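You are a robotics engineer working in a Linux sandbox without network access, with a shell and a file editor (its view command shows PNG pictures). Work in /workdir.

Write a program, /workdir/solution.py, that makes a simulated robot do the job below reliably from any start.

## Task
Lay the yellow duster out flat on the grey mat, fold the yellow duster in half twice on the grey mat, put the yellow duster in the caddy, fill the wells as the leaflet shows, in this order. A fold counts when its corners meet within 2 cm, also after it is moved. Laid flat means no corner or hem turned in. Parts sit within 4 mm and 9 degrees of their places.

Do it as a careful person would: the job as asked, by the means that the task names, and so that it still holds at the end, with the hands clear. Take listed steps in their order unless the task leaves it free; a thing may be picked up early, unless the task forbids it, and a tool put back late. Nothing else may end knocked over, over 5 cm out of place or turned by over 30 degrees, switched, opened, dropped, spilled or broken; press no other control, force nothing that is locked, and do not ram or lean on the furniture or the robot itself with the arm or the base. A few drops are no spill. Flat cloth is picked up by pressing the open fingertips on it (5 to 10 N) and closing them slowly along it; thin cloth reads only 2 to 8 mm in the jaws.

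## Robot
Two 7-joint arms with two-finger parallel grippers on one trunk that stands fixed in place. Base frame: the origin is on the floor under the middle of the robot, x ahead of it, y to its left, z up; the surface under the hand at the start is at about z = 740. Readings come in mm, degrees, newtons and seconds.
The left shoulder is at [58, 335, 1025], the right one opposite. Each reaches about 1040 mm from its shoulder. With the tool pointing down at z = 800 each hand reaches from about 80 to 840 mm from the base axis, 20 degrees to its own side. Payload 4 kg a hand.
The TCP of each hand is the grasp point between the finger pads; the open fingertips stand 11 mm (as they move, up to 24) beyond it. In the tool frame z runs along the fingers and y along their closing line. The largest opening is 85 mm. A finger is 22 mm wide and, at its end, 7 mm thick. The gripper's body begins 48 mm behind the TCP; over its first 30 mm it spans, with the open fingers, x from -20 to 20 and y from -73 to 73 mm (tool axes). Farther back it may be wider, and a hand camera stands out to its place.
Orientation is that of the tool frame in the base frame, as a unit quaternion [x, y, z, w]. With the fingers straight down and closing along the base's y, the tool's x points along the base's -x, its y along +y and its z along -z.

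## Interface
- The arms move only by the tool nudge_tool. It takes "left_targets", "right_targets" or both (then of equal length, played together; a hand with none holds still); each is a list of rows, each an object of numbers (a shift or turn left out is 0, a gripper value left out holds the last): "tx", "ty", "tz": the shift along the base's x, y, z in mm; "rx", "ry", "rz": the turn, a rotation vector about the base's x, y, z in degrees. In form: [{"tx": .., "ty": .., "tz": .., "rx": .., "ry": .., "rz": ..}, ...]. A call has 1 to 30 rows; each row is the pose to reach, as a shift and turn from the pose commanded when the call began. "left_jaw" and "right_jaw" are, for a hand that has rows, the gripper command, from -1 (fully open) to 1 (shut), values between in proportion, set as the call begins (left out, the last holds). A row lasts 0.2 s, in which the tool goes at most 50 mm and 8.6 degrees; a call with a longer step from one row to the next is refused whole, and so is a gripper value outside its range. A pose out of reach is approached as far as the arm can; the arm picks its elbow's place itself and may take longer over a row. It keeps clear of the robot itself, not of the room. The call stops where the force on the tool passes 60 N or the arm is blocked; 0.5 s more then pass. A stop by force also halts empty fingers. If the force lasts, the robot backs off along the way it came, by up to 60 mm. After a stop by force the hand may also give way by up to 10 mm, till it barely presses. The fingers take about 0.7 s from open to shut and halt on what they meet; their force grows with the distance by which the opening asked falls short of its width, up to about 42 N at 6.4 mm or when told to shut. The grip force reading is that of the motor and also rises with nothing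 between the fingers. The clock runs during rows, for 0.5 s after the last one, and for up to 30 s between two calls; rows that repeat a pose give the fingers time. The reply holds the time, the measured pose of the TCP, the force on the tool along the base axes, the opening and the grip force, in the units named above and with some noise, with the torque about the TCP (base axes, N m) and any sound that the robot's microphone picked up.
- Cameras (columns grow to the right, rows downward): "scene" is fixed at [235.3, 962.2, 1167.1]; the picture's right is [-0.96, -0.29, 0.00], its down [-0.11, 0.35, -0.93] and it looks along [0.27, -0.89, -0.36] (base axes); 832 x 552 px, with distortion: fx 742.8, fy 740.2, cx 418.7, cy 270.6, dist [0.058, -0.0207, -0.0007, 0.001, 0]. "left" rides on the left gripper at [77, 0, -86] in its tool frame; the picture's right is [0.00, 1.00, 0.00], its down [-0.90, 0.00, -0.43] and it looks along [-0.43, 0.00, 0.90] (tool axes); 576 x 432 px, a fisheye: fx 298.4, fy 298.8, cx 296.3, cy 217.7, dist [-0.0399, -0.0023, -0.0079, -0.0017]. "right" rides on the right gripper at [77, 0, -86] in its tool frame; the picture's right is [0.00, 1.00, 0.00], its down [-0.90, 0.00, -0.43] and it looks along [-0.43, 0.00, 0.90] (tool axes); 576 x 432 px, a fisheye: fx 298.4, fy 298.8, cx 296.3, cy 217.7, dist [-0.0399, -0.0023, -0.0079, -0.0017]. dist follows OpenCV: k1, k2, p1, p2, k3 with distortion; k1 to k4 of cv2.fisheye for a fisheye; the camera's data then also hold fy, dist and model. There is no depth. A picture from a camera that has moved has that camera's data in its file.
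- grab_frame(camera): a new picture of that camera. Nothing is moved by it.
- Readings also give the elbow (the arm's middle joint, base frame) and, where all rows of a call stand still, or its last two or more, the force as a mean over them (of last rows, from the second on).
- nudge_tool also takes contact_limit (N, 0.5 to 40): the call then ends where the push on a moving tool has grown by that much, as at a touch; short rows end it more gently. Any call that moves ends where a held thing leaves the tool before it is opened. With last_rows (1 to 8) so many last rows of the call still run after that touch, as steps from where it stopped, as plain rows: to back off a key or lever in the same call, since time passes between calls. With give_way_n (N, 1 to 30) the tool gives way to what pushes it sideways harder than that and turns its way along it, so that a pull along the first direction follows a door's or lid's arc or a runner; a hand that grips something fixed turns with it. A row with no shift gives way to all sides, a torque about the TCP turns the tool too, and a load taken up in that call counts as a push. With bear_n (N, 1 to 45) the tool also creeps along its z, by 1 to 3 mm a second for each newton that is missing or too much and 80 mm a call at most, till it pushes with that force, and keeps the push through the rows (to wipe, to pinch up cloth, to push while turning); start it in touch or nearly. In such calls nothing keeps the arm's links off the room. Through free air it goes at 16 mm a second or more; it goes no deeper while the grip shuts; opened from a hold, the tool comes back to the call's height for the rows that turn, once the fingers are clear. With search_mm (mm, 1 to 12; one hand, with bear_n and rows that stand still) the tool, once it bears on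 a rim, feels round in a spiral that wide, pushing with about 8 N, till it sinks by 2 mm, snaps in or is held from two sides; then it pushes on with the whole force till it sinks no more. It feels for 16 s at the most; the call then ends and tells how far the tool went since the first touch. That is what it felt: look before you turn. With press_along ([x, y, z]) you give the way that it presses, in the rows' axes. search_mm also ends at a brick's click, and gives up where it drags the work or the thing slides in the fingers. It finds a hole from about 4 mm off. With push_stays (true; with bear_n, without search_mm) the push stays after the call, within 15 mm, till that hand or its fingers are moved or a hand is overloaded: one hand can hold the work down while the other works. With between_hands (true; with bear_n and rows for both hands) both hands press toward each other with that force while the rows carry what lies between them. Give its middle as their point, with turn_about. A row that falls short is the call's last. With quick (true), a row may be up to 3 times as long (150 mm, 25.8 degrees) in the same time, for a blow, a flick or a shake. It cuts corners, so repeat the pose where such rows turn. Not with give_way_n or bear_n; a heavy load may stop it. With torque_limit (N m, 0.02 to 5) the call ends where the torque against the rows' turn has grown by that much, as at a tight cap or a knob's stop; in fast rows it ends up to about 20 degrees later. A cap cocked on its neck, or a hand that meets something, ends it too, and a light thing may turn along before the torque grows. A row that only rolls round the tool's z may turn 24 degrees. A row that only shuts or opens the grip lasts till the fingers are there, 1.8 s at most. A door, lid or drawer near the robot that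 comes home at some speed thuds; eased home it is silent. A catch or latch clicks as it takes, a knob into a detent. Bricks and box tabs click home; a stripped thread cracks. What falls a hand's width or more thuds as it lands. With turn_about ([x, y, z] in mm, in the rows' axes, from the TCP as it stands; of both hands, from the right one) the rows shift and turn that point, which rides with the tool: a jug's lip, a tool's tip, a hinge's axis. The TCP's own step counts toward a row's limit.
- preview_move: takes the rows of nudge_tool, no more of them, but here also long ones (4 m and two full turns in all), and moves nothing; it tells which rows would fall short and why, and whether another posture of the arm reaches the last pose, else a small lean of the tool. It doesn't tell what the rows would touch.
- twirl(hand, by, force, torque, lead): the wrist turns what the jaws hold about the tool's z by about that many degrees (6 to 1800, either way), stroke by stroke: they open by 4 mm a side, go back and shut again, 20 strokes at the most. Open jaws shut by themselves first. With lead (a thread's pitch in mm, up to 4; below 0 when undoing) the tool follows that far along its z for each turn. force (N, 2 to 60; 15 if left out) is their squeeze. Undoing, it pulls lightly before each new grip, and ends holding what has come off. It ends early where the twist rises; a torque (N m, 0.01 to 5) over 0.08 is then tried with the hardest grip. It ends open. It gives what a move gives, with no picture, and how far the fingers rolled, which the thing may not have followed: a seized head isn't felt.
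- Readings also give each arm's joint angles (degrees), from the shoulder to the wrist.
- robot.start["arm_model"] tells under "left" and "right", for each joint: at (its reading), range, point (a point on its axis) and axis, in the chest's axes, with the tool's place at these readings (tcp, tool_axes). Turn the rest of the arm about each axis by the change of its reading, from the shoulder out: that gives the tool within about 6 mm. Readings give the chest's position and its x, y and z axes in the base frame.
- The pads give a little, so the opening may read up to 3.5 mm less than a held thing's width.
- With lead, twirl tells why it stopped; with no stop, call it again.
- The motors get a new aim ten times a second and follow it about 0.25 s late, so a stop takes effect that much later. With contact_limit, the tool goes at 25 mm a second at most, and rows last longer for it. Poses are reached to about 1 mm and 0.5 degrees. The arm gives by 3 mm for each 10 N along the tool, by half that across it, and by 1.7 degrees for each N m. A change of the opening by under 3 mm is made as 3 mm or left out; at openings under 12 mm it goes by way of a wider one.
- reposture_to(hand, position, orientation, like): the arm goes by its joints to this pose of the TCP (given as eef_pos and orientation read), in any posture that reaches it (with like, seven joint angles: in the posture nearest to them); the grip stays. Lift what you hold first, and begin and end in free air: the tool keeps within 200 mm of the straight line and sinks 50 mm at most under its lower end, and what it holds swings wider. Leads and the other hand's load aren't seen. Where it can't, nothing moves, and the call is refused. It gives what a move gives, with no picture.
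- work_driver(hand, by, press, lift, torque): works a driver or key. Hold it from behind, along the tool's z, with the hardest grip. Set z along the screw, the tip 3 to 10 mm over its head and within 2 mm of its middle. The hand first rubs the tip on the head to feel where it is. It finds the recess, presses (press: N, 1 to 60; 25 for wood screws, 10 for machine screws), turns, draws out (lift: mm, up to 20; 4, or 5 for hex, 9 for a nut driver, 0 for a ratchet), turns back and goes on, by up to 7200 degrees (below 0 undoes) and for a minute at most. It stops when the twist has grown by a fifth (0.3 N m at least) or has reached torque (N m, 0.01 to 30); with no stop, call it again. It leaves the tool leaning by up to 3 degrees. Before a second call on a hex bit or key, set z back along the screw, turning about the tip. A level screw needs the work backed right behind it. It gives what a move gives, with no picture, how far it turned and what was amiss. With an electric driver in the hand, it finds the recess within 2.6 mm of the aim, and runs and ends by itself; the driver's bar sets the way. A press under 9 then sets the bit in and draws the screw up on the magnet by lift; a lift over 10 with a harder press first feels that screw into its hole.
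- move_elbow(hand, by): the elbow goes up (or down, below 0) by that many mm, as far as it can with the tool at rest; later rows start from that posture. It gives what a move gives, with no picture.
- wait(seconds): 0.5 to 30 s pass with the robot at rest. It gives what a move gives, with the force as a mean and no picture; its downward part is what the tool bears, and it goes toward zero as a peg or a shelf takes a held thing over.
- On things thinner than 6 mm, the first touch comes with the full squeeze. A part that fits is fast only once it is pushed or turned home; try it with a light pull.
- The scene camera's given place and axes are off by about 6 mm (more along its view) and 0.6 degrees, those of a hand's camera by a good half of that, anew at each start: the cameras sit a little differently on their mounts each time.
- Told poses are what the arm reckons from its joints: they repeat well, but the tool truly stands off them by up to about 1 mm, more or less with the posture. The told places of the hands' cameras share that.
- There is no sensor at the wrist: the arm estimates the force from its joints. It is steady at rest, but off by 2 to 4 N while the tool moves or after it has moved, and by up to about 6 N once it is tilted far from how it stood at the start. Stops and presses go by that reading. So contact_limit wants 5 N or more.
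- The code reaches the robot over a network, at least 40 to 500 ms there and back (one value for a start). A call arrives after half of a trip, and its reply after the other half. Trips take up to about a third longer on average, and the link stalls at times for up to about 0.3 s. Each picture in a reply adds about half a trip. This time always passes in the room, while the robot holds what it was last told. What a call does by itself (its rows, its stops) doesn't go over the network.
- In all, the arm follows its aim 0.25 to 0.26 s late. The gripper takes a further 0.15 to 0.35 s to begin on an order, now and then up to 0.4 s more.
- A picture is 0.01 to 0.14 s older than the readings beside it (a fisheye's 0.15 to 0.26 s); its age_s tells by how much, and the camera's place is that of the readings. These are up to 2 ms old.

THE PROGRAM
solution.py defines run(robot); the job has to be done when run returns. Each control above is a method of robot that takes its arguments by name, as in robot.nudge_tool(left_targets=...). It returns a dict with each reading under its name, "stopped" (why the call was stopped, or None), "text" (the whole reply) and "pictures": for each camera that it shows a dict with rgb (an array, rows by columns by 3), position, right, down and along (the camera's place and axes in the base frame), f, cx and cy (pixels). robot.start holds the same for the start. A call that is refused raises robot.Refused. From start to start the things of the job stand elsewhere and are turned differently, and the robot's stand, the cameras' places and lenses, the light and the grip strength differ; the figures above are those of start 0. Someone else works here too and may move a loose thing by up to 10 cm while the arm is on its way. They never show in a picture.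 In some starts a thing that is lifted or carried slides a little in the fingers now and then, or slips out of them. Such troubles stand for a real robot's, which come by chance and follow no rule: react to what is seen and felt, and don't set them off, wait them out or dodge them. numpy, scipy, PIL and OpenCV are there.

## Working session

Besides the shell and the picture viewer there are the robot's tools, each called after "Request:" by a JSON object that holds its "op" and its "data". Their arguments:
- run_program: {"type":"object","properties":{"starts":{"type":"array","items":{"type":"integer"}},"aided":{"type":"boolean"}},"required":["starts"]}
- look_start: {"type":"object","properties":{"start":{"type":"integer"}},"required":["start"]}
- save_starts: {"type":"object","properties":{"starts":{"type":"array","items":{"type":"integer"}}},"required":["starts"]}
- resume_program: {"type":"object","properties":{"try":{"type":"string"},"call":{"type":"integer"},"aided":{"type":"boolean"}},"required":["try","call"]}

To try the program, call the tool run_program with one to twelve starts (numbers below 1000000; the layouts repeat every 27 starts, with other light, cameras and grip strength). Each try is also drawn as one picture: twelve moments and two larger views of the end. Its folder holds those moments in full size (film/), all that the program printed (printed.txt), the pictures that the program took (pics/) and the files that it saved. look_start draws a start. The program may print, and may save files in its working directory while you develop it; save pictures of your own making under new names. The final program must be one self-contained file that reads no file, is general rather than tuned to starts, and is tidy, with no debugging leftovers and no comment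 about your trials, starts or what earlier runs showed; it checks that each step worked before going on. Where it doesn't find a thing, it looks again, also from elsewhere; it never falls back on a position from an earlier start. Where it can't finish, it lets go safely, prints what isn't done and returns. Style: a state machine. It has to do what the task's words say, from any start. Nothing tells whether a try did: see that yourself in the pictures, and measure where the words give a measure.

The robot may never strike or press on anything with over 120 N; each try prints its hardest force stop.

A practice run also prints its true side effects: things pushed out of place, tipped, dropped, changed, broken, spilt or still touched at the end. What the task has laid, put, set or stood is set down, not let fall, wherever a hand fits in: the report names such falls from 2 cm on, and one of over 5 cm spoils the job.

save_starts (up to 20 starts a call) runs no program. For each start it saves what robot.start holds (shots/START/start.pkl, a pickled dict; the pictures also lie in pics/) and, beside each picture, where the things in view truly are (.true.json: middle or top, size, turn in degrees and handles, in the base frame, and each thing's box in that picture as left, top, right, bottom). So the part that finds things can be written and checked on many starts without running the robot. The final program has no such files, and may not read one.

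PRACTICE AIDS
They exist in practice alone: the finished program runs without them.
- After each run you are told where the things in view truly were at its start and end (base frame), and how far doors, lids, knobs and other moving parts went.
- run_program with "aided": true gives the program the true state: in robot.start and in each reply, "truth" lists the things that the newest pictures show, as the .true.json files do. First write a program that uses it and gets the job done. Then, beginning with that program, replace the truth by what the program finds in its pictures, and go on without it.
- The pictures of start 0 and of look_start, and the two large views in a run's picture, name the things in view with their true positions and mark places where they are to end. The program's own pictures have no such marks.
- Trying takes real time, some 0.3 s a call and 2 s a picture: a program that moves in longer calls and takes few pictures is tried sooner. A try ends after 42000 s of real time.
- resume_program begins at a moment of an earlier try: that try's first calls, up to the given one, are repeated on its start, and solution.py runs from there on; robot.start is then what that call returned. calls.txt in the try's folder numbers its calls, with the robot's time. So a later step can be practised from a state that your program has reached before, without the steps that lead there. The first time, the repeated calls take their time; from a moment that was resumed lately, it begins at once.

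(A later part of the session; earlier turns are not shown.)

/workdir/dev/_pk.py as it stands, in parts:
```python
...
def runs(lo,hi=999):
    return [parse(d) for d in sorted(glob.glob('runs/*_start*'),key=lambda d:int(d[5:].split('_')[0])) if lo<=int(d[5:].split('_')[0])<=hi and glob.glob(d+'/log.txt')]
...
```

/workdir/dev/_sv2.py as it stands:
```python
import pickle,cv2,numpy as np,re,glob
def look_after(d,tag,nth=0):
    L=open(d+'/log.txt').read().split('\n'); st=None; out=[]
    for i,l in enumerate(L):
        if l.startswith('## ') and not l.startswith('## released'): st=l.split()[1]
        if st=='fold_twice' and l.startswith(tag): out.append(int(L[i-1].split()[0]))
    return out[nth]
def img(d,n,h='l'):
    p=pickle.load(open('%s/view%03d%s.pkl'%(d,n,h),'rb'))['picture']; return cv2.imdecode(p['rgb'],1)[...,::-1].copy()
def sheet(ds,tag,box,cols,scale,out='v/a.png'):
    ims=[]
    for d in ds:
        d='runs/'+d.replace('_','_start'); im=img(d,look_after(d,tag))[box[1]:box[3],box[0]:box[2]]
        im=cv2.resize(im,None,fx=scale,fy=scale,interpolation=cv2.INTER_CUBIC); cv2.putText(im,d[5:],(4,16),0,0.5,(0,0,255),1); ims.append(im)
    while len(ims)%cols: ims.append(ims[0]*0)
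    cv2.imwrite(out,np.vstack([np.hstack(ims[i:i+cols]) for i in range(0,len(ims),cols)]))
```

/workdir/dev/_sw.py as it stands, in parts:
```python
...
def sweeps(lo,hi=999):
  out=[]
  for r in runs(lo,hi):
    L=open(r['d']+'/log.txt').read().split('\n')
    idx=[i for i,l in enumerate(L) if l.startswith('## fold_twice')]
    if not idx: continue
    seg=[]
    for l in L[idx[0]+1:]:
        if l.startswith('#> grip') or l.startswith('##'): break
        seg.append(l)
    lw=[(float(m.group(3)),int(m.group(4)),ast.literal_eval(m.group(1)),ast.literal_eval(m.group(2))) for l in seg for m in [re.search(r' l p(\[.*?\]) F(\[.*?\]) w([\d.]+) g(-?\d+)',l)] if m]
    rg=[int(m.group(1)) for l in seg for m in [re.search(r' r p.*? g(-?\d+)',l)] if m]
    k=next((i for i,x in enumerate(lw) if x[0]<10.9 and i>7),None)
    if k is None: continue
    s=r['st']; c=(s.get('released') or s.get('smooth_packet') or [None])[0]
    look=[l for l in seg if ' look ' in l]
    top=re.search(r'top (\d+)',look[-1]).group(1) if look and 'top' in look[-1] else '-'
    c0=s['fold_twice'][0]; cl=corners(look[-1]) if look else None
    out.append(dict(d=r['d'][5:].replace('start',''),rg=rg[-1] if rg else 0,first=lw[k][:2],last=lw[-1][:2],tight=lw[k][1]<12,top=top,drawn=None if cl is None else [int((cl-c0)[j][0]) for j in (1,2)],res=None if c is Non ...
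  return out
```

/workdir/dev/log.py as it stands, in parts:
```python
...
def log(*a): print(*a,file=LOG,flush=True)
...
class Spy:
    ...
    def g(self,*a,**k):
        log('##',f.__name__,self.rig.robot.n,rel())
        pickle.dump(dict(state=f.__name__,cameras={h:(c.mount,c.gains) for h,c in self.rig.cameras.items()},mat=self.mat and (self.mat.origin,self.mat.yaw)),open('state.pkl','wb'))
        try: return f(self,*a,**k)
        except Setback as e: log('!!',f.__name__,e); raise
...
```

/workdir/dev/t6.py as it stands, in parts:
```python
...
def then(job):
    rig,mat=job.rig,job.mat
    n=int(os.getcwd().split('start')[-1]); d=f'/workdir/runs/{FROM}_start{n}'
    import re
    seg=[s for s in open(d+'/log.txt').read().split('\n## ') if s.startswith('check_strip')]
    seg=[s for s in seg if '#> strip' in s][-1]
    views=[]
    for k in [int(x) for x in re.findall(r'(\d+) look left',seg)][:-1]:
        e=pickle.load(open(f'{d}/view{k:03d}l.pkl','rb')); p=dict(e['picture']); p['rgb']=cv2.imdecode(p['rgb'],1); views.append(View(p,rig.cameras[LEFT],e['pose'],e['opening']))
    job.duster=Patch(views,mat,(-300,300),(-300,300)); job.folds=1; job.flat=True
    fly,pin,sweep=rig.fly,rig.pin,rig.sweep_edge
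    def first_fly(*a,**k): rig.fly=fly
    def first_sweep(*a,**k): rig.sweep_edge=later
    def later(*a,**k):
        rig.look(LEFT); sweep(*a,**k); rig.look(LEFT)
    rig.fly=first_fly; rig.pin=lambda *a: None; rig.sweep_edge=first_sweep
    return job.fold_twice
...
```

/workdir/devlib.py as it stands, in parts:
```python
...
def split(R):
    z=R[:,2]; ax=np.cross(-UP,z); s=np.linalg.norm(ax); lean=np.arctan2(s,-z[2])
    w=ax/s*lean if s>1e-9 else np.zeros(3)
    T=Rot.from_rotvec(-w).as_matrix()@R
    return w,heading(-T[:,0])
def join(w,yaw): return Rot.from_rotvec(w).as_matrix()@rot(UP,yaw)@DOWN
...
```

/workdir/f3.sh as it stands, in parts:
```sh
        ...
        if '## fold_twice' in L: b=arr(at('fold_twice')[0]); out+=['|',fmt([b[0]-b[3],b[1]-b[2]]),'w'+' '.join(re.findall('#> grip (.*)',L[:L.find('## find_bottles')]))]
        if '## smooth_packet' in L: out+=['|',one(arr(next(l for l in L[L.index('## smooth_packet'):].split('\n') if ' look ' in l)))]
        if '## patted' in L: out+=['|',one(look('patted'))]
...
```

```bash
cd /workdir && python - <<'E'
exec(open('dev/_sw.py').read())
S={s['d']:s for s in sweeps(125)}
rows=[]
for r in runs(125):
    key=r['d'][5:].replace('start','')
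    if key not in S or S[key]['top']=='-': continue
    L=open(r['d']+'/log.txt').read().split('\n')
    i=[i for i,l in enumerate(L) if l.startswith('## fold_twice')][0]
    seg=[]
    for l in L[i+1:]:
        if ' look ' in l: break
        m=re.search(r't(\d+) l p(\[.*?\]) F(\[.*?\]) w([\d.]+) g(-?\d+)',l)
        if m: seg.append((int(m.group(1)),ast.literal_eval(m.group(2)),ast.literal_eval(m.group(3)),float(m.group(4)),int(m.group(5))))
    k=next((j for j,x in enumerate(seg) if x[3]<10.9 and j>7),None)
    rows.append((S[key]['last'][0],key,' '.join('%ds w%.0f g%d F%d dy%d|'%(seg[j][0]-seg[j-1][0],seg[j][3],seg[j][4],seg[j][2][2],seg[j][1][1]-seg[j-1][1][1]) for j in range(k-5,k+1))))
for r in sorted(rows): print(*r)
E
sed -n '/def nudge/,/def move/p' src/b_robot.py
```

```text
1.9 125_724 1s w45 g3 F5 dy0| 2s w36 g2 F5 dy-4| 2s w20 g3 F7 dy-3| 1s w22 g3 F7 dy-3| 2s w13 g2 F8 dy-4| 6s w4 g2 F8 dy-6|
2.2 129_765 2s w44 g5 F9 dy1| 1s w35 g4 F7 dy-3| 2s w28 g4 F8 dy-4| 1s w19 g4 F9 dy-4| 2s w13 g2 F8 dy-4| 6s w5 g7 F8 dy-5|
2.3 129_767 2s w44 g4 F8 dy1| 1s w36 g4 F8 dy-4| 1s w27 g4 F7 dy-3| 2s w20 g4 F7 dy-2| 1s w10 g2 F9 dy-6| 7s w3 g9 F7 dy-5|
2.3 130_772 2s w44 g3 F8 dy1| 1s w36 g4 F8 dy-4| 2s w27 g3 F9 dy-4| 1s w18 g3 F9 dy-4| 2s w12 g3 F8 dy-3| 6s w3 g4 F8 dy-5|
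2.4 125_733 2s w44 g4 F9 dy1| 2s w34 g1 F5 dy-8| 1s w25 g4 F6 dy1| 3s w21 g2 F8 dy-5| 3s w12 g0 F9 dy-4| 6s w4 g5 F10 dy-4|
2.5 129_764 3s w44 g3 F8 dy-1| 2s w32 g3 F8 dy-2| 1s w27 g3 F8 dy-3| 2s w17 g1 F8 dy-5| 2s w12 g4 F8 dy-3| 6s w3 g7 F6 dy-7|
2.7 127_747 2s w43 g4 F6 dy1| 1s w34 g3 F8 dy-5| 2s w26 g4 F8 dy-2| 1s w20 g2 F7 dy-5| 1s w10 g2 F8 dy-4| 6s w3 g8 F6 dy-6|
2.7 129_761 3s w34 g4 F9 dy0| 1s w34 g2 F6 dy-5| 2s w28 g4 F6 dy-2| 1s w19 g3 F8 dy-4| 2s w12 g6 F8 dy-4| 2s w3 g30 F8 dy-5|
2.8 130_770 2s w45 g5 F8 dy1| 1s w36 g4 F7 dy-4| 1s w28 g5 F8 dy-2| 2s w20 g3 F10 dy-4| 1s w11 g6 F4 dy-7| 6s w3 g10 F10 dy-4|
2.9 125_732 1s w43 g3 F8 dy0| 2s w34 g4 F8 dy-3| 1s w27 g3 F8 dy-4| 2s w19 g2 F7 dy-5| 1s w12 g1 F7 dy-3| 2s w3 g44 F7 dy-6|
2.9 129_766 2s w44 g4 F8 dy1| 1s w35 g5 F8 dy-3| 1s w28 g3 F8 dy-5| 2s w20 g4 F10 dy-3| 2s w13 g2 F9 dy-4| 2s w3 g42 F7 dy-6|
3.1 125_734 1s w44 g4 F6 dy0| 2s w35 g4 F8 dy-2| 2s w26 g4 F8 dy-5| 1s w19 g3 F5 dy-4| 2s w10 g2 F7 dy-4| 2s w3 g42 F8 dy-6|
3.1 127_751 2s w42 g6 F10 dy0| 1s w34 g4 F9 dy-3| 2s w28 g4 F8 dy-3| 2s w19 g3 F8 dy-5| 2s w10 g2 F8 dy-4| 3s w3 g44 F7 dy-6|
3.1 129_763 1s w44 g3 F8 dy0| 1s w34 g4 F8 dy-2| 2s w27 g4 F9 dy-4| 6s w20 g2 F10 dy-5| 1s w10 g1 F7 dy-5| 3s w3 g41 F6 dy-4|
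3.1 130_773 2s w45 g5 F9 dy2| 2s w34 g4 F7 dy-5| 1s w25 g3 F6 dy-4| 2s w19 g3 F7 dy-2| 1s w10 g2 F12 dy-5| 3s w4 g34 F6 dy-6|
3.1 130_774 1s w44 g4 F7 dy1| 2s w35 g5 F8 dy-2| 2s w28 g4 F8 dy-5| 6s w21 g1 F7 dy-7| 1s w10 g4 F4 dy-1| 2s w4 g43 F6 dy-6|
3.2 127_757 1s w44 g3 F6 dy-2| 1s w34 g4 F8 dy-2| 2s w26 g2 F5 dy-5| 2s w20 g4 F8 dy-2| 2s w11 g4 F7 dy-5| 6s w5 g13 F8 dy-6|
3.2 129_760 1s w43 g3 F8 dy-1| 2s w34 g2 F8 dy-4| 2s w27 g1 F6 dy-6| 1s w20 g3 F10 dy1| 2s w11 g2 F7 dy-5| 6s w4 g13 F9 dy-6|
3.2 130_776 1s w43 g5 F8 dy0| 2s w34 g3 F5 dy-4| 1s w28 g2 F7 dy-4| 2s w20 g3 F8 dy-2| 2s w13 g3 F6 dy-5| 6s w4 g10 F6 dy-6|
3.3 130_778 2s w43 g3 F8 dy0| 1s w34 g3 F8 dy-3| 1s w27 g3 F8 dy-4| 2s w18 g3 F7 dy-4| 1s w12 g3 F7 dy-4| 6s w4 g9 F7 dy-6|
3.4 125_704 2s w41 g4 F6 dy-1| 1s w32 g4 F9 dy-1| 2s w28 g0 F1 dy-10| 2s w21 g2 F7 dy0| 1s w12 g2 F7 dy-4| 7s w5 g12 F7 dy-5|
3.4 129_758 2s w44 g4 F8 dy1| 1s w36 g4 F8 dy-4| 2s w27 g3 F9 dy-3| 1s w20 g3 F8 dy-4| 2s w12 g2 F6 dy-6| 6s w5 g5 F8 dy-4|
3.4 130_777 2s w43 g3 F8 dy0| 2s w33 g3 F7 dy-3| 1s w26 g3 F8 dy-3| 2s w21 g3 F8 dy-4| 1s w12 g4 F8 dy-3| 3s w4 g28 F6 dy-7|
3.5 125_707 1s w44 g4 F8 dy1| 2s w36 g5 F10 dy-3| 1s w26 g2 F6 dy-5| 2s w18 g2 F8 dy-3| 2s w11 g2 F8 dy-4| 2s w4 g27 F9 dy-6|
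3.5 127_746 1s w44 g3 F6 dy-1| 2s w35 g2 F5 dy-4| 1s w28 g2 F8 dy-2| 1s w20 g2 F6 dy-4| 2s w14 g2 F10 dy-3| 2s w4 g28 F8 dy-7|
3.5 127_748 1s w44 g4 F7 dy0| 1s w36 g3 F7 dy-5| 2s w27 g4 F8 dy-2| 1s w18 g2 F6 dy-4| 6s w11 g1 F8 dy-3| 2s w4 g31 F7 dy-7|
3.5 129_768 1s w44 g3 F7 dy0| 1s w34 g3 F6 dy-4| 2s w28 g3 F8 dy-3| 1s w20 g3 F8 dy-3| 6s w12 g2 F8 dy-4| 2s w4 g32 F9 dy-6|
3.5 130_771 1s w44 g4 F6 dy1| 2s w35 g2 F7 dy-6| 2s w28 g3 F5 dy-3| 2s w20 g2 F4 dy-4| 6s w12 g2 F9 dy-2| 3s w4 g39 F8 dy-7|
3.5 130_781 2s w44 g4 F8 dy0| 1s w35 g3 F8 dy-3| 2s w26 g2 F7 dy-4| 1s w18 g2 F8 dy-3| 1s w12 g4 F7 dy-5| 2s w4 g32 F7 dy-5|
3.6 125_703 1s w34 g3 F11 dy-1| 2s w36 g0 F6 dy-6| 2s w27 g4 F9 dy0| 2s w20 g2 F7 dy-5| 1s w11 g3 F6 dy-4| 3s w4 g27 F7 dy-4|
3.6 125_730 1s w44 g3 F6 dy-1| 1s w36 g5 F7 dy-2| 1s w28 g4 F7 dy-4| 2s w22 g3 F7 dy-4| 2s w12 g4 F9 dy-3| 2s w4 g28 F8 dy-7|
3.6 125_731 2s w44 g4 F6 dy0| 2s w35 g4 F8 dy-1| 2s w26 g4 F7 dy-5| 2s w21 g4 F7 dy-3| 2s w12 g4 F9 dy-5| 2s w4 g31 F8 dy-6|
3.6 127_750 1s w44 g4 F7 dy0| 2s w36 g5 F8 dy-1| 1s w29 g4 F8 dy-4| 1s w20 g3 F7 dy-3| 2s w13 g3 F7 dy-6| 2s w4 g30 F6 dy-6|
3.6 127_754 2s w42 g7 F9 dy1| 1s w33 g1 F1 dy-1| 2s w27 g2 F8 dy-2| 1s w19 g2 F8 dy-2| 2s w12 g2 F9 dy-5| 6s w4 g12 F6 dy-4|
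3.6 127_755 1s w43 g4 F6 dy1| 1s w34 g5 F8 dy-3| 2s w27 g4 F9 dy-4| 1s w20 g2 F5 dy-3| 1s w12 g2 F9 dy-5| 6s w5 g12 F8 dy-5|
3.6 130_779 2s w42 g2 F8 dy-3| 2s w34 g4 F9 dy-1| 1s w26 g2 F6 dy-4| 2s w19 g3 F9 dy-3| 2s w12 g2 F9 dy-4| 2s w4 g36 F6 dy-7|
3.7 125_706 1s w44 g3 F7 dy0| 2s w35 g4 F8 dy-2| 1s w28 g4 F7 dy-4| 2s w20 g2 F8 dy-3| 1s w13 g3 F9 dy-5| 3s w4 g35 F6 dy-5|
3.7 127_753 2s w44 g4 F8 dy1| 1s w35 g5 F9 dy-4| 2s w26 g4 F8 dy-4| 2s w19 g3 F8 dy-3| 1s w12 g2 F8 dy-5| 3s w4 g37 F7 dy-6|
3.7 129_762 2s w43 g4 F6 dy0| 2s w34 g3 F8 dy-2| 2s w29 g4 F8 dy-4| 1s w19 g3 F8 dy-4| 2s w12 g3 F7 dy-4| 2s w4 g30 F9 dy-5|
3.9 129_759 2s w43 g4 F8 dy0| 1s w35 g3 F8 dy-3| 1s w26 g2 F7 dy-4| 2s w20 g2 F5 dy-4| 2s w11 g1 F7 dy-3| 3s w4 g20 F6 dy-6|
4.0 125_723 2s w35 g5 F8 dy0| 2s w35 g4 F7 dy-3| 1s w26 g4 F8 dy-4| 2s w20 g4 F8 dy-3| 2s w12 g5 F10 dy-4| 6s w6 g11 F9 dy-5|
4.0 127_749 2s w42 g5 F8 dy0| 1s w35 g4 F8 dy-3| 2s w26 g3 F10 dy-3| 1s w18 g2 F6 dy-5| 6s w11 g2 F9 dy-4| 2s w4 g27 F9 dy-5|
4.0 127_752 1s w44 g3 F6 dy0| 2s w35 g3 F6 dy-4| 1s w28 g4 F7 dy-3| 1s w20 g4 F10 dy-3| 2s w13 g2 F9 dy-5| 2s w4 g24 F8 dy-6|
4.0 130_780 1s w44 g4 F8 dy-1| 2s w35 g4 F8 dy-3| 1s w26 g4 F7 dy-3| 2s w20 g3 F11 dy-4| 1s w10 g2 F9 dy-6| 2s w4 g32 F7 dy-5|
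4.1 130_775 2s w44 g2 F6 dy-1| 1s w35 g3 F6 dy-3| 1s w28 g2 F7 dy-4| 2s w20 g2 F6 dy-3| 6s w13 g1 F7 dy-3| 2s w4 g31 F7 dy-7|
7.3 127_756 1s w44 g4 F8 dy1| 2s w35 g3 F7 dy-6| 2s w28 g3 F8 dy-2| 2s w21 g4 F8 dy-3| 1s w12 g2 F9 dy-4| 2s w8 g20 F6 dy-7|
9.5 125_735 1s w44 g4 F8 dy1| 2s w35 g3 F7 dy-4| 2s w29 g3 F8 dy-3| 1s w19 g1 F6 dy-6| 2s w14 g1 F6 dy-4| 2s w10 g24 F8 dy-4|
10.3 129_769 2s w44 g4 F7 dy1| 3s w35 g0 F3 dy-9| 2s w28 g2 F6 dy0| 2s w18 g1 F7 dy-6| 2s w13 g3 F7 dy0| 2s w10 g26 F8 dy-7|
    def nudge(self, rows, jaws=None, **options):
        options.update({hand + "_targets": rows[hand] for hand in rows})
        options.update({hand + "_jaw": float(np.clip(1 - opening / 42.5, -1, 1)) for hand, opening in (jaws or {}).items()})
        return self.call("nudge_tool", **options)

    def hold(self, hands, jaws=None, rows=1, **options):
        return self.nudge({hand: [{"tz": 0.0}] * rows for hand in hands}, jaws, **options)

    def paths(self, goals, step, swing, unwind):
        """Poses in small steps through each hand's goals, all hands reaching theirs together."""
        def state(hand, pose, last_yaw):
            yaw, lean = yaw_and_lean(pose[1])
            return np.r_[pose[0], lean, self.arms[hand].wound_yaw(pose) if unwind else wrap(yaw, last_yaw - 180)]

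        def poses(hand, way, count):
            straight = [(s[:3], attitude(s[6], s[3:6])) for s in now[hand] + np.outer(np.arange(count + 1) / count, way)]
            return self.arms[hand].round_shoulder(straight) if unwind else straight

        def rows_needed(hand, way):
            path = poses(hand, way, 8)
            return 8 * max(max(norm(b[0] - a[0]) / step, norm(rotvec(b[1] @ a[1].T)) / swing) for a, b in zip(path, path[1:]))

        goals = {hand: goal if isinstance(goal, list) else [goal] for hand, goal in goals.items()}
        now, paths = {}, {hand: [] for hand in goals}
        for hand in goals:
            now[hand] = state(hand, self.pose(hand), 0)
            now[hand][6] = self.arms[hand].wound_yaw(self.pose(hand), self.reading[hand + "_joint angles"])
        for leg in zip(*goals.values()):
            ways = {hand: state(hand, pose, now[hand][6]) - now[hand] for hand, pose in zip(goals, leg)}
            count = int(max(rows_needed(hand, way) for hand, way in ways.items())) + 1
            for hand, way in ways.items():
                paths[hand] += poses(hand, way, count)[1:]
                now[hand] = now[hand] + way
        return paths

    def miss(self, hand, pose):
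        place, tool = self.pose(hand)
        return max(norm(place - pose[0]), 2 * norm(rotvec(tool @ pose[1].T)))

    def move(self, goals, jaws=None, step=40.0, swing=7.5, unwind=False, **options):
```

```bash
cd /workdir && python - <<'E'
exec(open('dev/_sv2.py').read())
ims=[]
for d in ['130_772','129_766','129_765','130_770','130_776']:
    d='runs/'+d.replace('_','_start'); L=open(d+'/log.txt').read().split('\n')
    n0=look_after(d,'#> grip'); n1=look_after(d,'## released')
    i=[i for i,l in enumerate(L) if l.startswith('## smooth_packet')][0]
    n2=[int(l.split()[0]) for l in L[i:] if ' look left' in l][0]
    col=[]
    for n in (n0,n1,n2):
        im=img(d,n)
        im=im[:330,88:488] if n!=n2 else cv2.resize(im[80:300,160:427],(400,330),interpolation=cv2.INTER_CUBIC)
        im=im.copy(); cv2.putText(im,d[5:]+' %d'%n,(4,16),0,0.5,(0,0,255),1); col.append(im)
    ims.append(np.vstack(col))
cv2.imwrite('v/a.png',np.hstack(ims))
E
```

```text
(no output)
```

View /workdir/v/a.png

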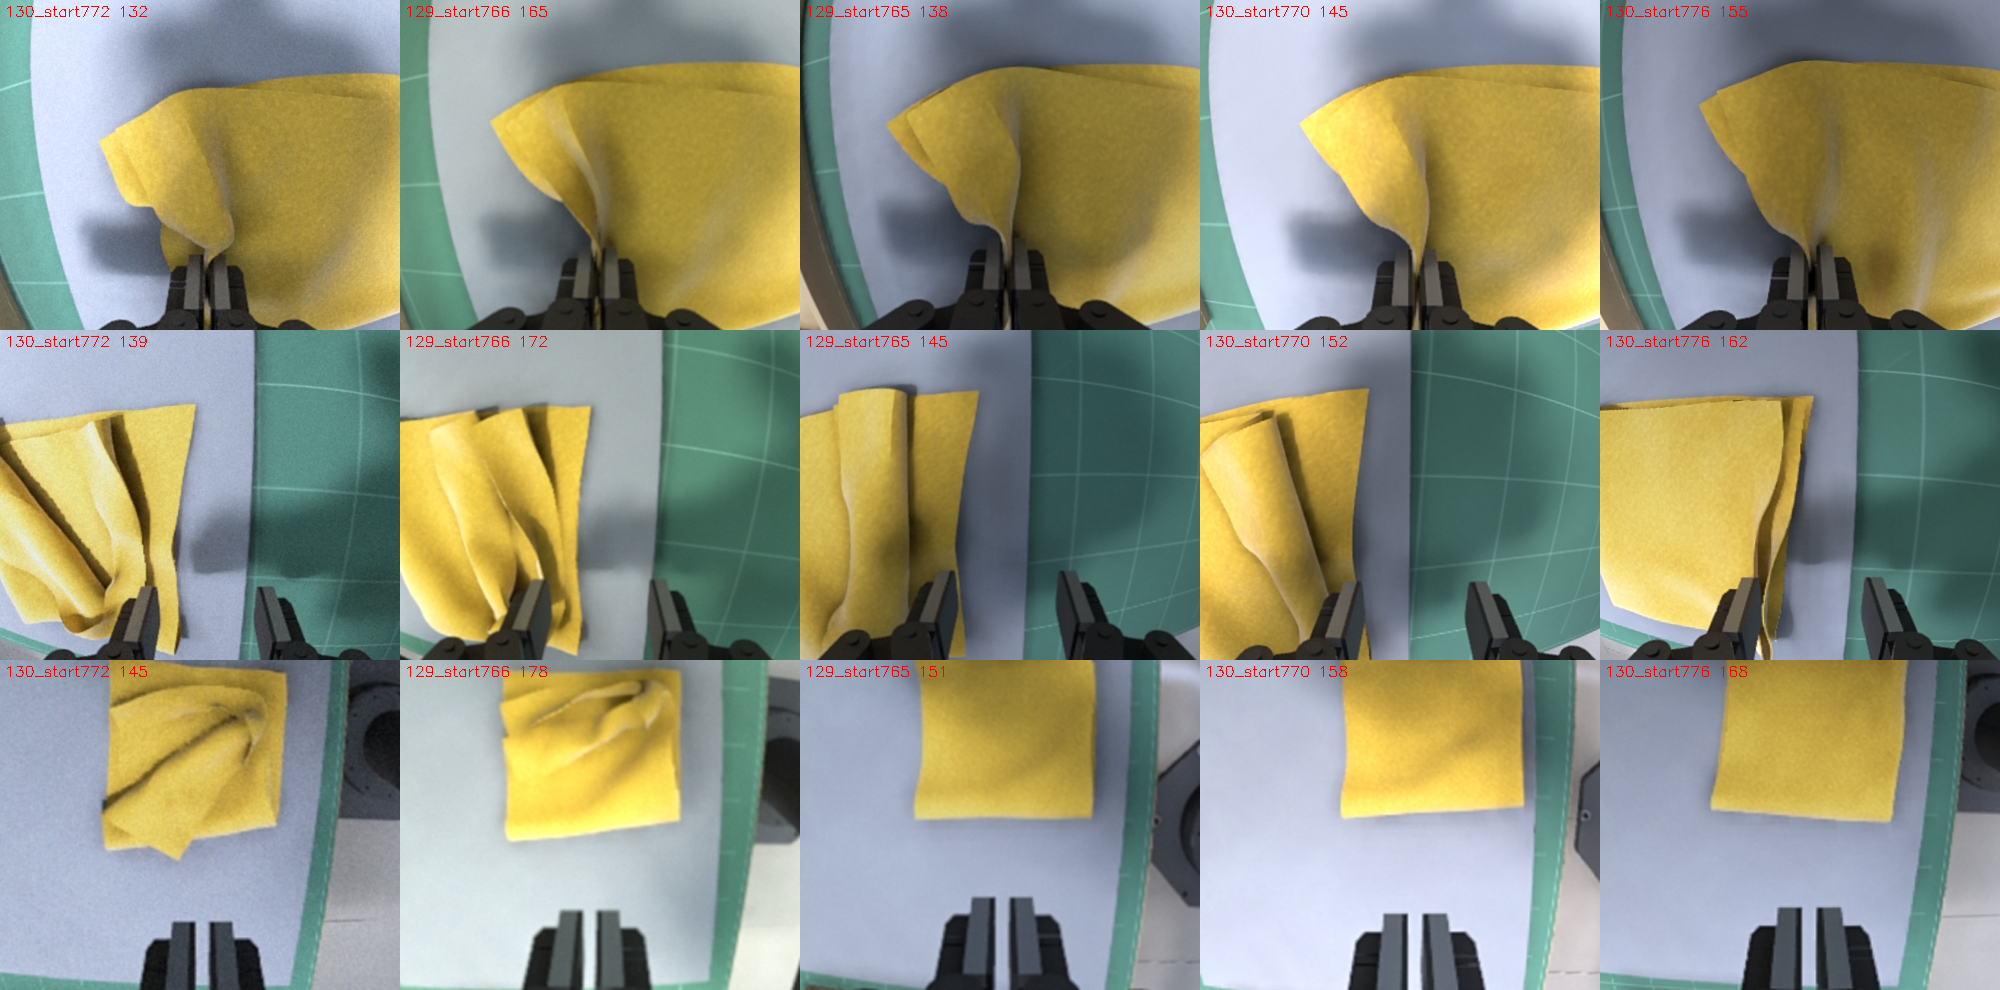

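```bash
cd /workdir && cat sv.py | head -40; cat src/d_duster.py; sed -n '/def viewpoint/,/def look_at/p' src/b_robot.py; grep -n "def tool" -A6 src/a_geometry.py; grep -n "def attitude" -A6 src/a_geometry.py
```

```text
import glob,pickle,cv2,numpy as np
from lib import *
from mont import montage
np.set_printoptions(precision=2,suppress=True,linewidth=170)
def surveys(): return sorted(glob.glob('/workdir/runs/*/survey.pkl'),key=lambda f:int(f.split('start')[1].split('/')[0])%27)
def load(f):
    d=pickle.load(open(f,'rb')); mounts={h:Camera() for h in HANDS}; views=[]
    for e in d['log']:
        p=dict(e['picture']); p['rgb']=cv2.imdecode(p['rgb'],1)
        v=View(p,mounts[e['hand']],e['pose'],e['opening']); v.tag=e['tag']; v.hand=e['hand']; views.append(v)
    for h in HANDS: mounts[h].balance([v for v in views if v.hand==h])
    return int(f.split('start')[1].split('/')[0]),views,d['truth'],mounts
def tframe(T,name='grey mat',z=744):
    t=T[name]; return Frame([*t['centre'][:2],z],wrap(t['yaw']+90))
def show(ims,cols,scale=1,labels=None): cv2.imwrite('/workdir/v/a.png',montage([np.clip(i[...,::-1] if i.ndim==3 else i,0,255).astype(np.uint8) for i in ims],cols,scale,labels))
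def loadv(f):
    e=pickle.load(open(f,'rb')); c=Camera(); c.mount=e['mount']; c.gains=e['gains']; p=dict(e['picture']); p['rgb']=cv2.imdecode(p['rgb'],1)
    v=View(p,c,e['pose'],e['opening']); v.truth=e['truth']; v.hand=e['hand']; return v
def loadmat(d):
    s=pickle.load(open(d+'/state.pkl','rb')); return Frame(*s['mat'])
# ---------------------------------------------------------------- seeing the duster

DUSTER = 302.0


class Patch:
    """The largest yellow patch on a level of a frame, seen from above. Its points are in that frame."""

    def __init__(self, views, frame, xs, ys, z=1.0):
        xs, ys = np.arange(*xs, 1.0), np.arange(*ys, 1.0)
        cells = grid(frame, xs, ys, z)
        yellow, known = np.zeros((2, len(xs), len(ys)), bool)
        for view in views:
            tint, raw, clear = view.sample(cells, view.tint, view.raw, view.clear)
            glaring = (raw[..., :2].min(-1) > 245) & (raw[..., 2] < 225)
            yellow |= (is_yellow(tint) | glaring) & (clear > 0.99) & ~known
            known |= clear > 0.99
        known[[0, -1]] = known[:, [0, -1]] = False
        solid = cv2.morphologyEx(np.uint8(yellow), cv2.MORPH_OPEN, np.ones((3, 3), np.uint8))
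        contours = cv2.findContours(solid, cv2.RETR_EXTERNAL, cv2.CHAIN_APPROX_NONE)[0]
        contour = max(contours, key=cv2.contourArea, default=None)
        if contour is None or cv2.contourArea(contour) < 1500:
            raise Setback("the duster is not in view")
        j, i = contour[:, 0].T
        self.frame, self.area = frame, cv2.contourArea(contour)
        self.outline = np.c_[xs[i], ys[j], np.full(len(i), z)]
        self.is_edge = cv2.erode(np.uint8(known), np.ones((5, 5), np.uint8))[i, j] > 0
        self.edge = self.outline[self.is_edge]
        centre, size, angle = cv2.minAreaRect(np.float32(self.outline[:, :2]))
        self.centre, self.yaw = np.array([*centre, z]), wrap(2 * 2 * angle) / 4
        self.size = np.ptp(self.outline @ toward(self.yaw)), np.ptp(self.outline @ toward(self.yaw + 90))

    def corner(self, angle):
        """The corner that points toward the angle, or None where it is hidden."""
        way = toward(angle)
        tip = (self.outline @ way).argmax()
        if not self.is_edge[norm(self.outline - self.outline[tip]) < 6].all():
            return None
        return self.outline[tip] + 1.5 * way

    def corners(self, yaw=None):
        """Far right, far left, near left and near right."""
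        yaw = self.yaw if yaw is None else yaw
        return [self.corner(yaw + angle) for angle in (-45, 45, 135, 225)]

    def extent(self, angle, low, high):
        """How far the edge lies toward the angle, in the band from low to high across it."""
        along, across = self.outline @ toward(angle), self.outline @ np.abs(toward(angle + 90))
        ends = []
        for middle in np.arange(low, high + 1, 2.0):
            band = np.flatnonzero(np.abs(across - middle) < 1)
            if len(band) and self.is_edge[band[along[band].argmax()]]:
                ends.append(along[band].max() + 0.5)
        if len(ends) < 3:
            raise Setback("an edge of the duster is hidden")
        return float(np.median(ends))

    def span(self, angle, low, high):
        return self.extent(angle, low, high) + self.extent(angle + 180, low, high)

    def hollows(self, corners):
        """For the side after each corner, how far the outline falls back behind the line to the next corner."""
        depths = []
        for first, second in zip(corners, np.roll(corners, -1, 0)):
            x, y, _ = Frame(first, heading(second - first)).local(self.edge).T
            beside = (x > 20) & (x < norm(second - first) - 20) & (y < np.minimum(x, norm(second - first) - x))
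            depths.append(np.percentile(y[beside], 95) if beside.any() else 0.0)
        return np.array(depths)


def is_quarter(patch):
    return np.abs(np.subtract(patch.size, DUSTER / 2)).max() < 35


def layer_offset(view, mat, corner, out, along):
    """How far the upper layer's corner lies beyond the lower one's, outward and along one edge.

    Seen aslant, that edge is a thin dark line on the lower layer. Also returns how clear the line is.
    """
    light = cv2.GaussianBlur(np.float32(view.raw), (0, 0), 0.6) + 8
    lines = 1 - light / cv2.morphologyEx(light, cv2.MORPH_CLOSE, np.ones((5, 5), np.uint8))
    u, v = np.meshgrid(np.arange(-50, 30, 0.5), np.arange(-85, 35, 0.5), indexing="ij")
    tint, raw, dark = view.sample(mat.world(corner + u[..., None] * out + v[..., None] * along), view.tint, view.raw, lines)
    glaring = (raw[..., :2].min(-1) > 250) & (raw[..., 0] >= raw[..., 2])
    dark = np.minimum(np.where(glaring, dark[..., 2], dark.mean(-1)), 0.07)
    cloth = cv2.morphologyEx(np.uint8((tint[..., 1] < -0.2) & (tint[..., 0] > -0.1) | glaring), cv2.MORPH_OPEN, np.ones((5, 5), np.uint8))

    def farthest(reach, part=True):
        return np.argmax(np.where((cloth > 0) & part, reach, -np.inf))

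    end = v.flat[farthest(u + v)]
    near = (cv2.erode(cloth, np.ones((7, 7), np.uint8)) > 0) & (v > end - 50) & (v < end - 3)
    best = 0, 0, 0
    for slope in np.linspace(-0.3, 0.3, 25):
        bins = np.int32(2 * (u + 100 - slope * (v - end)))[near]
        strength = np.bincount(bins, dark[near], 400) / (np.bincount(bins, None, 400) + 40)
        best = max(best, (strength.max(), strength.argmax() / 2 - 99.75, slope))
    strength, place, slope = best
    beyond = u - place - slope * (v - end)
    shown = beyond.flat[farthest(beyond, v > end - 45)]
    lower, upper = farthest(u + v, beyond > shown / 2), farthest(v, np.abs(beyond + 3.25) < 1.75)
    return place + slope * (v.flat[upper] - end) - u.flat[lower], v.flat[upper] - v.flat[lower], strength
    def viewpoint(self, hand, target, yaw, distance, lean=(0.0, 0.0, 0.0)):
        """A pose in easy reach from which the camera has the target clear of the fingers."""
        outward = unit(level(target - self.arms[hand].shoulder))
        tools = [attitude(yaw + twist, lean + extra * outward) for extra, twist in
                 sorted(itertools.product(range(-20, 50, 5), range(-45, 46, 15)), key=lambda o: 3 * abs(o[0]) + abs(o[1]))]
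        poses = [(target - tool @ (distance * CLEAR_SIGHT + CAMERA_AT), tool) for tool in tools]
        return self.roomy(hand, poses, lambda pose: [pose], 15)

    def look_at(self, hand, target, yaw, distance, lean=(0.0, 0.0, 0.0)):
98:    def tool(self, yaw, lean_x=0.0, lean_y=0.0):
99-        return attitude(self.yaw + yaw, lean_x * self.ex + lean_y * self.ey)
63:def attitude(yaw, lean=(0.0, 0.0, 0.0)):
64-    """Tool rotation: yaw about the vertical, then the fingers lean along a level vector of degrees."""
65-    return turn(np.cross(lean, UP)) @ turn(UP * yaw) @ FINGERS_DOWN
66-
67-
68-def yaw_and_lean(tool):
69-    lean = unit(level(tool[:, 2])) * np.degrees(np.arccos(np.clip(-tool[2, 2], -1, 1)))
```

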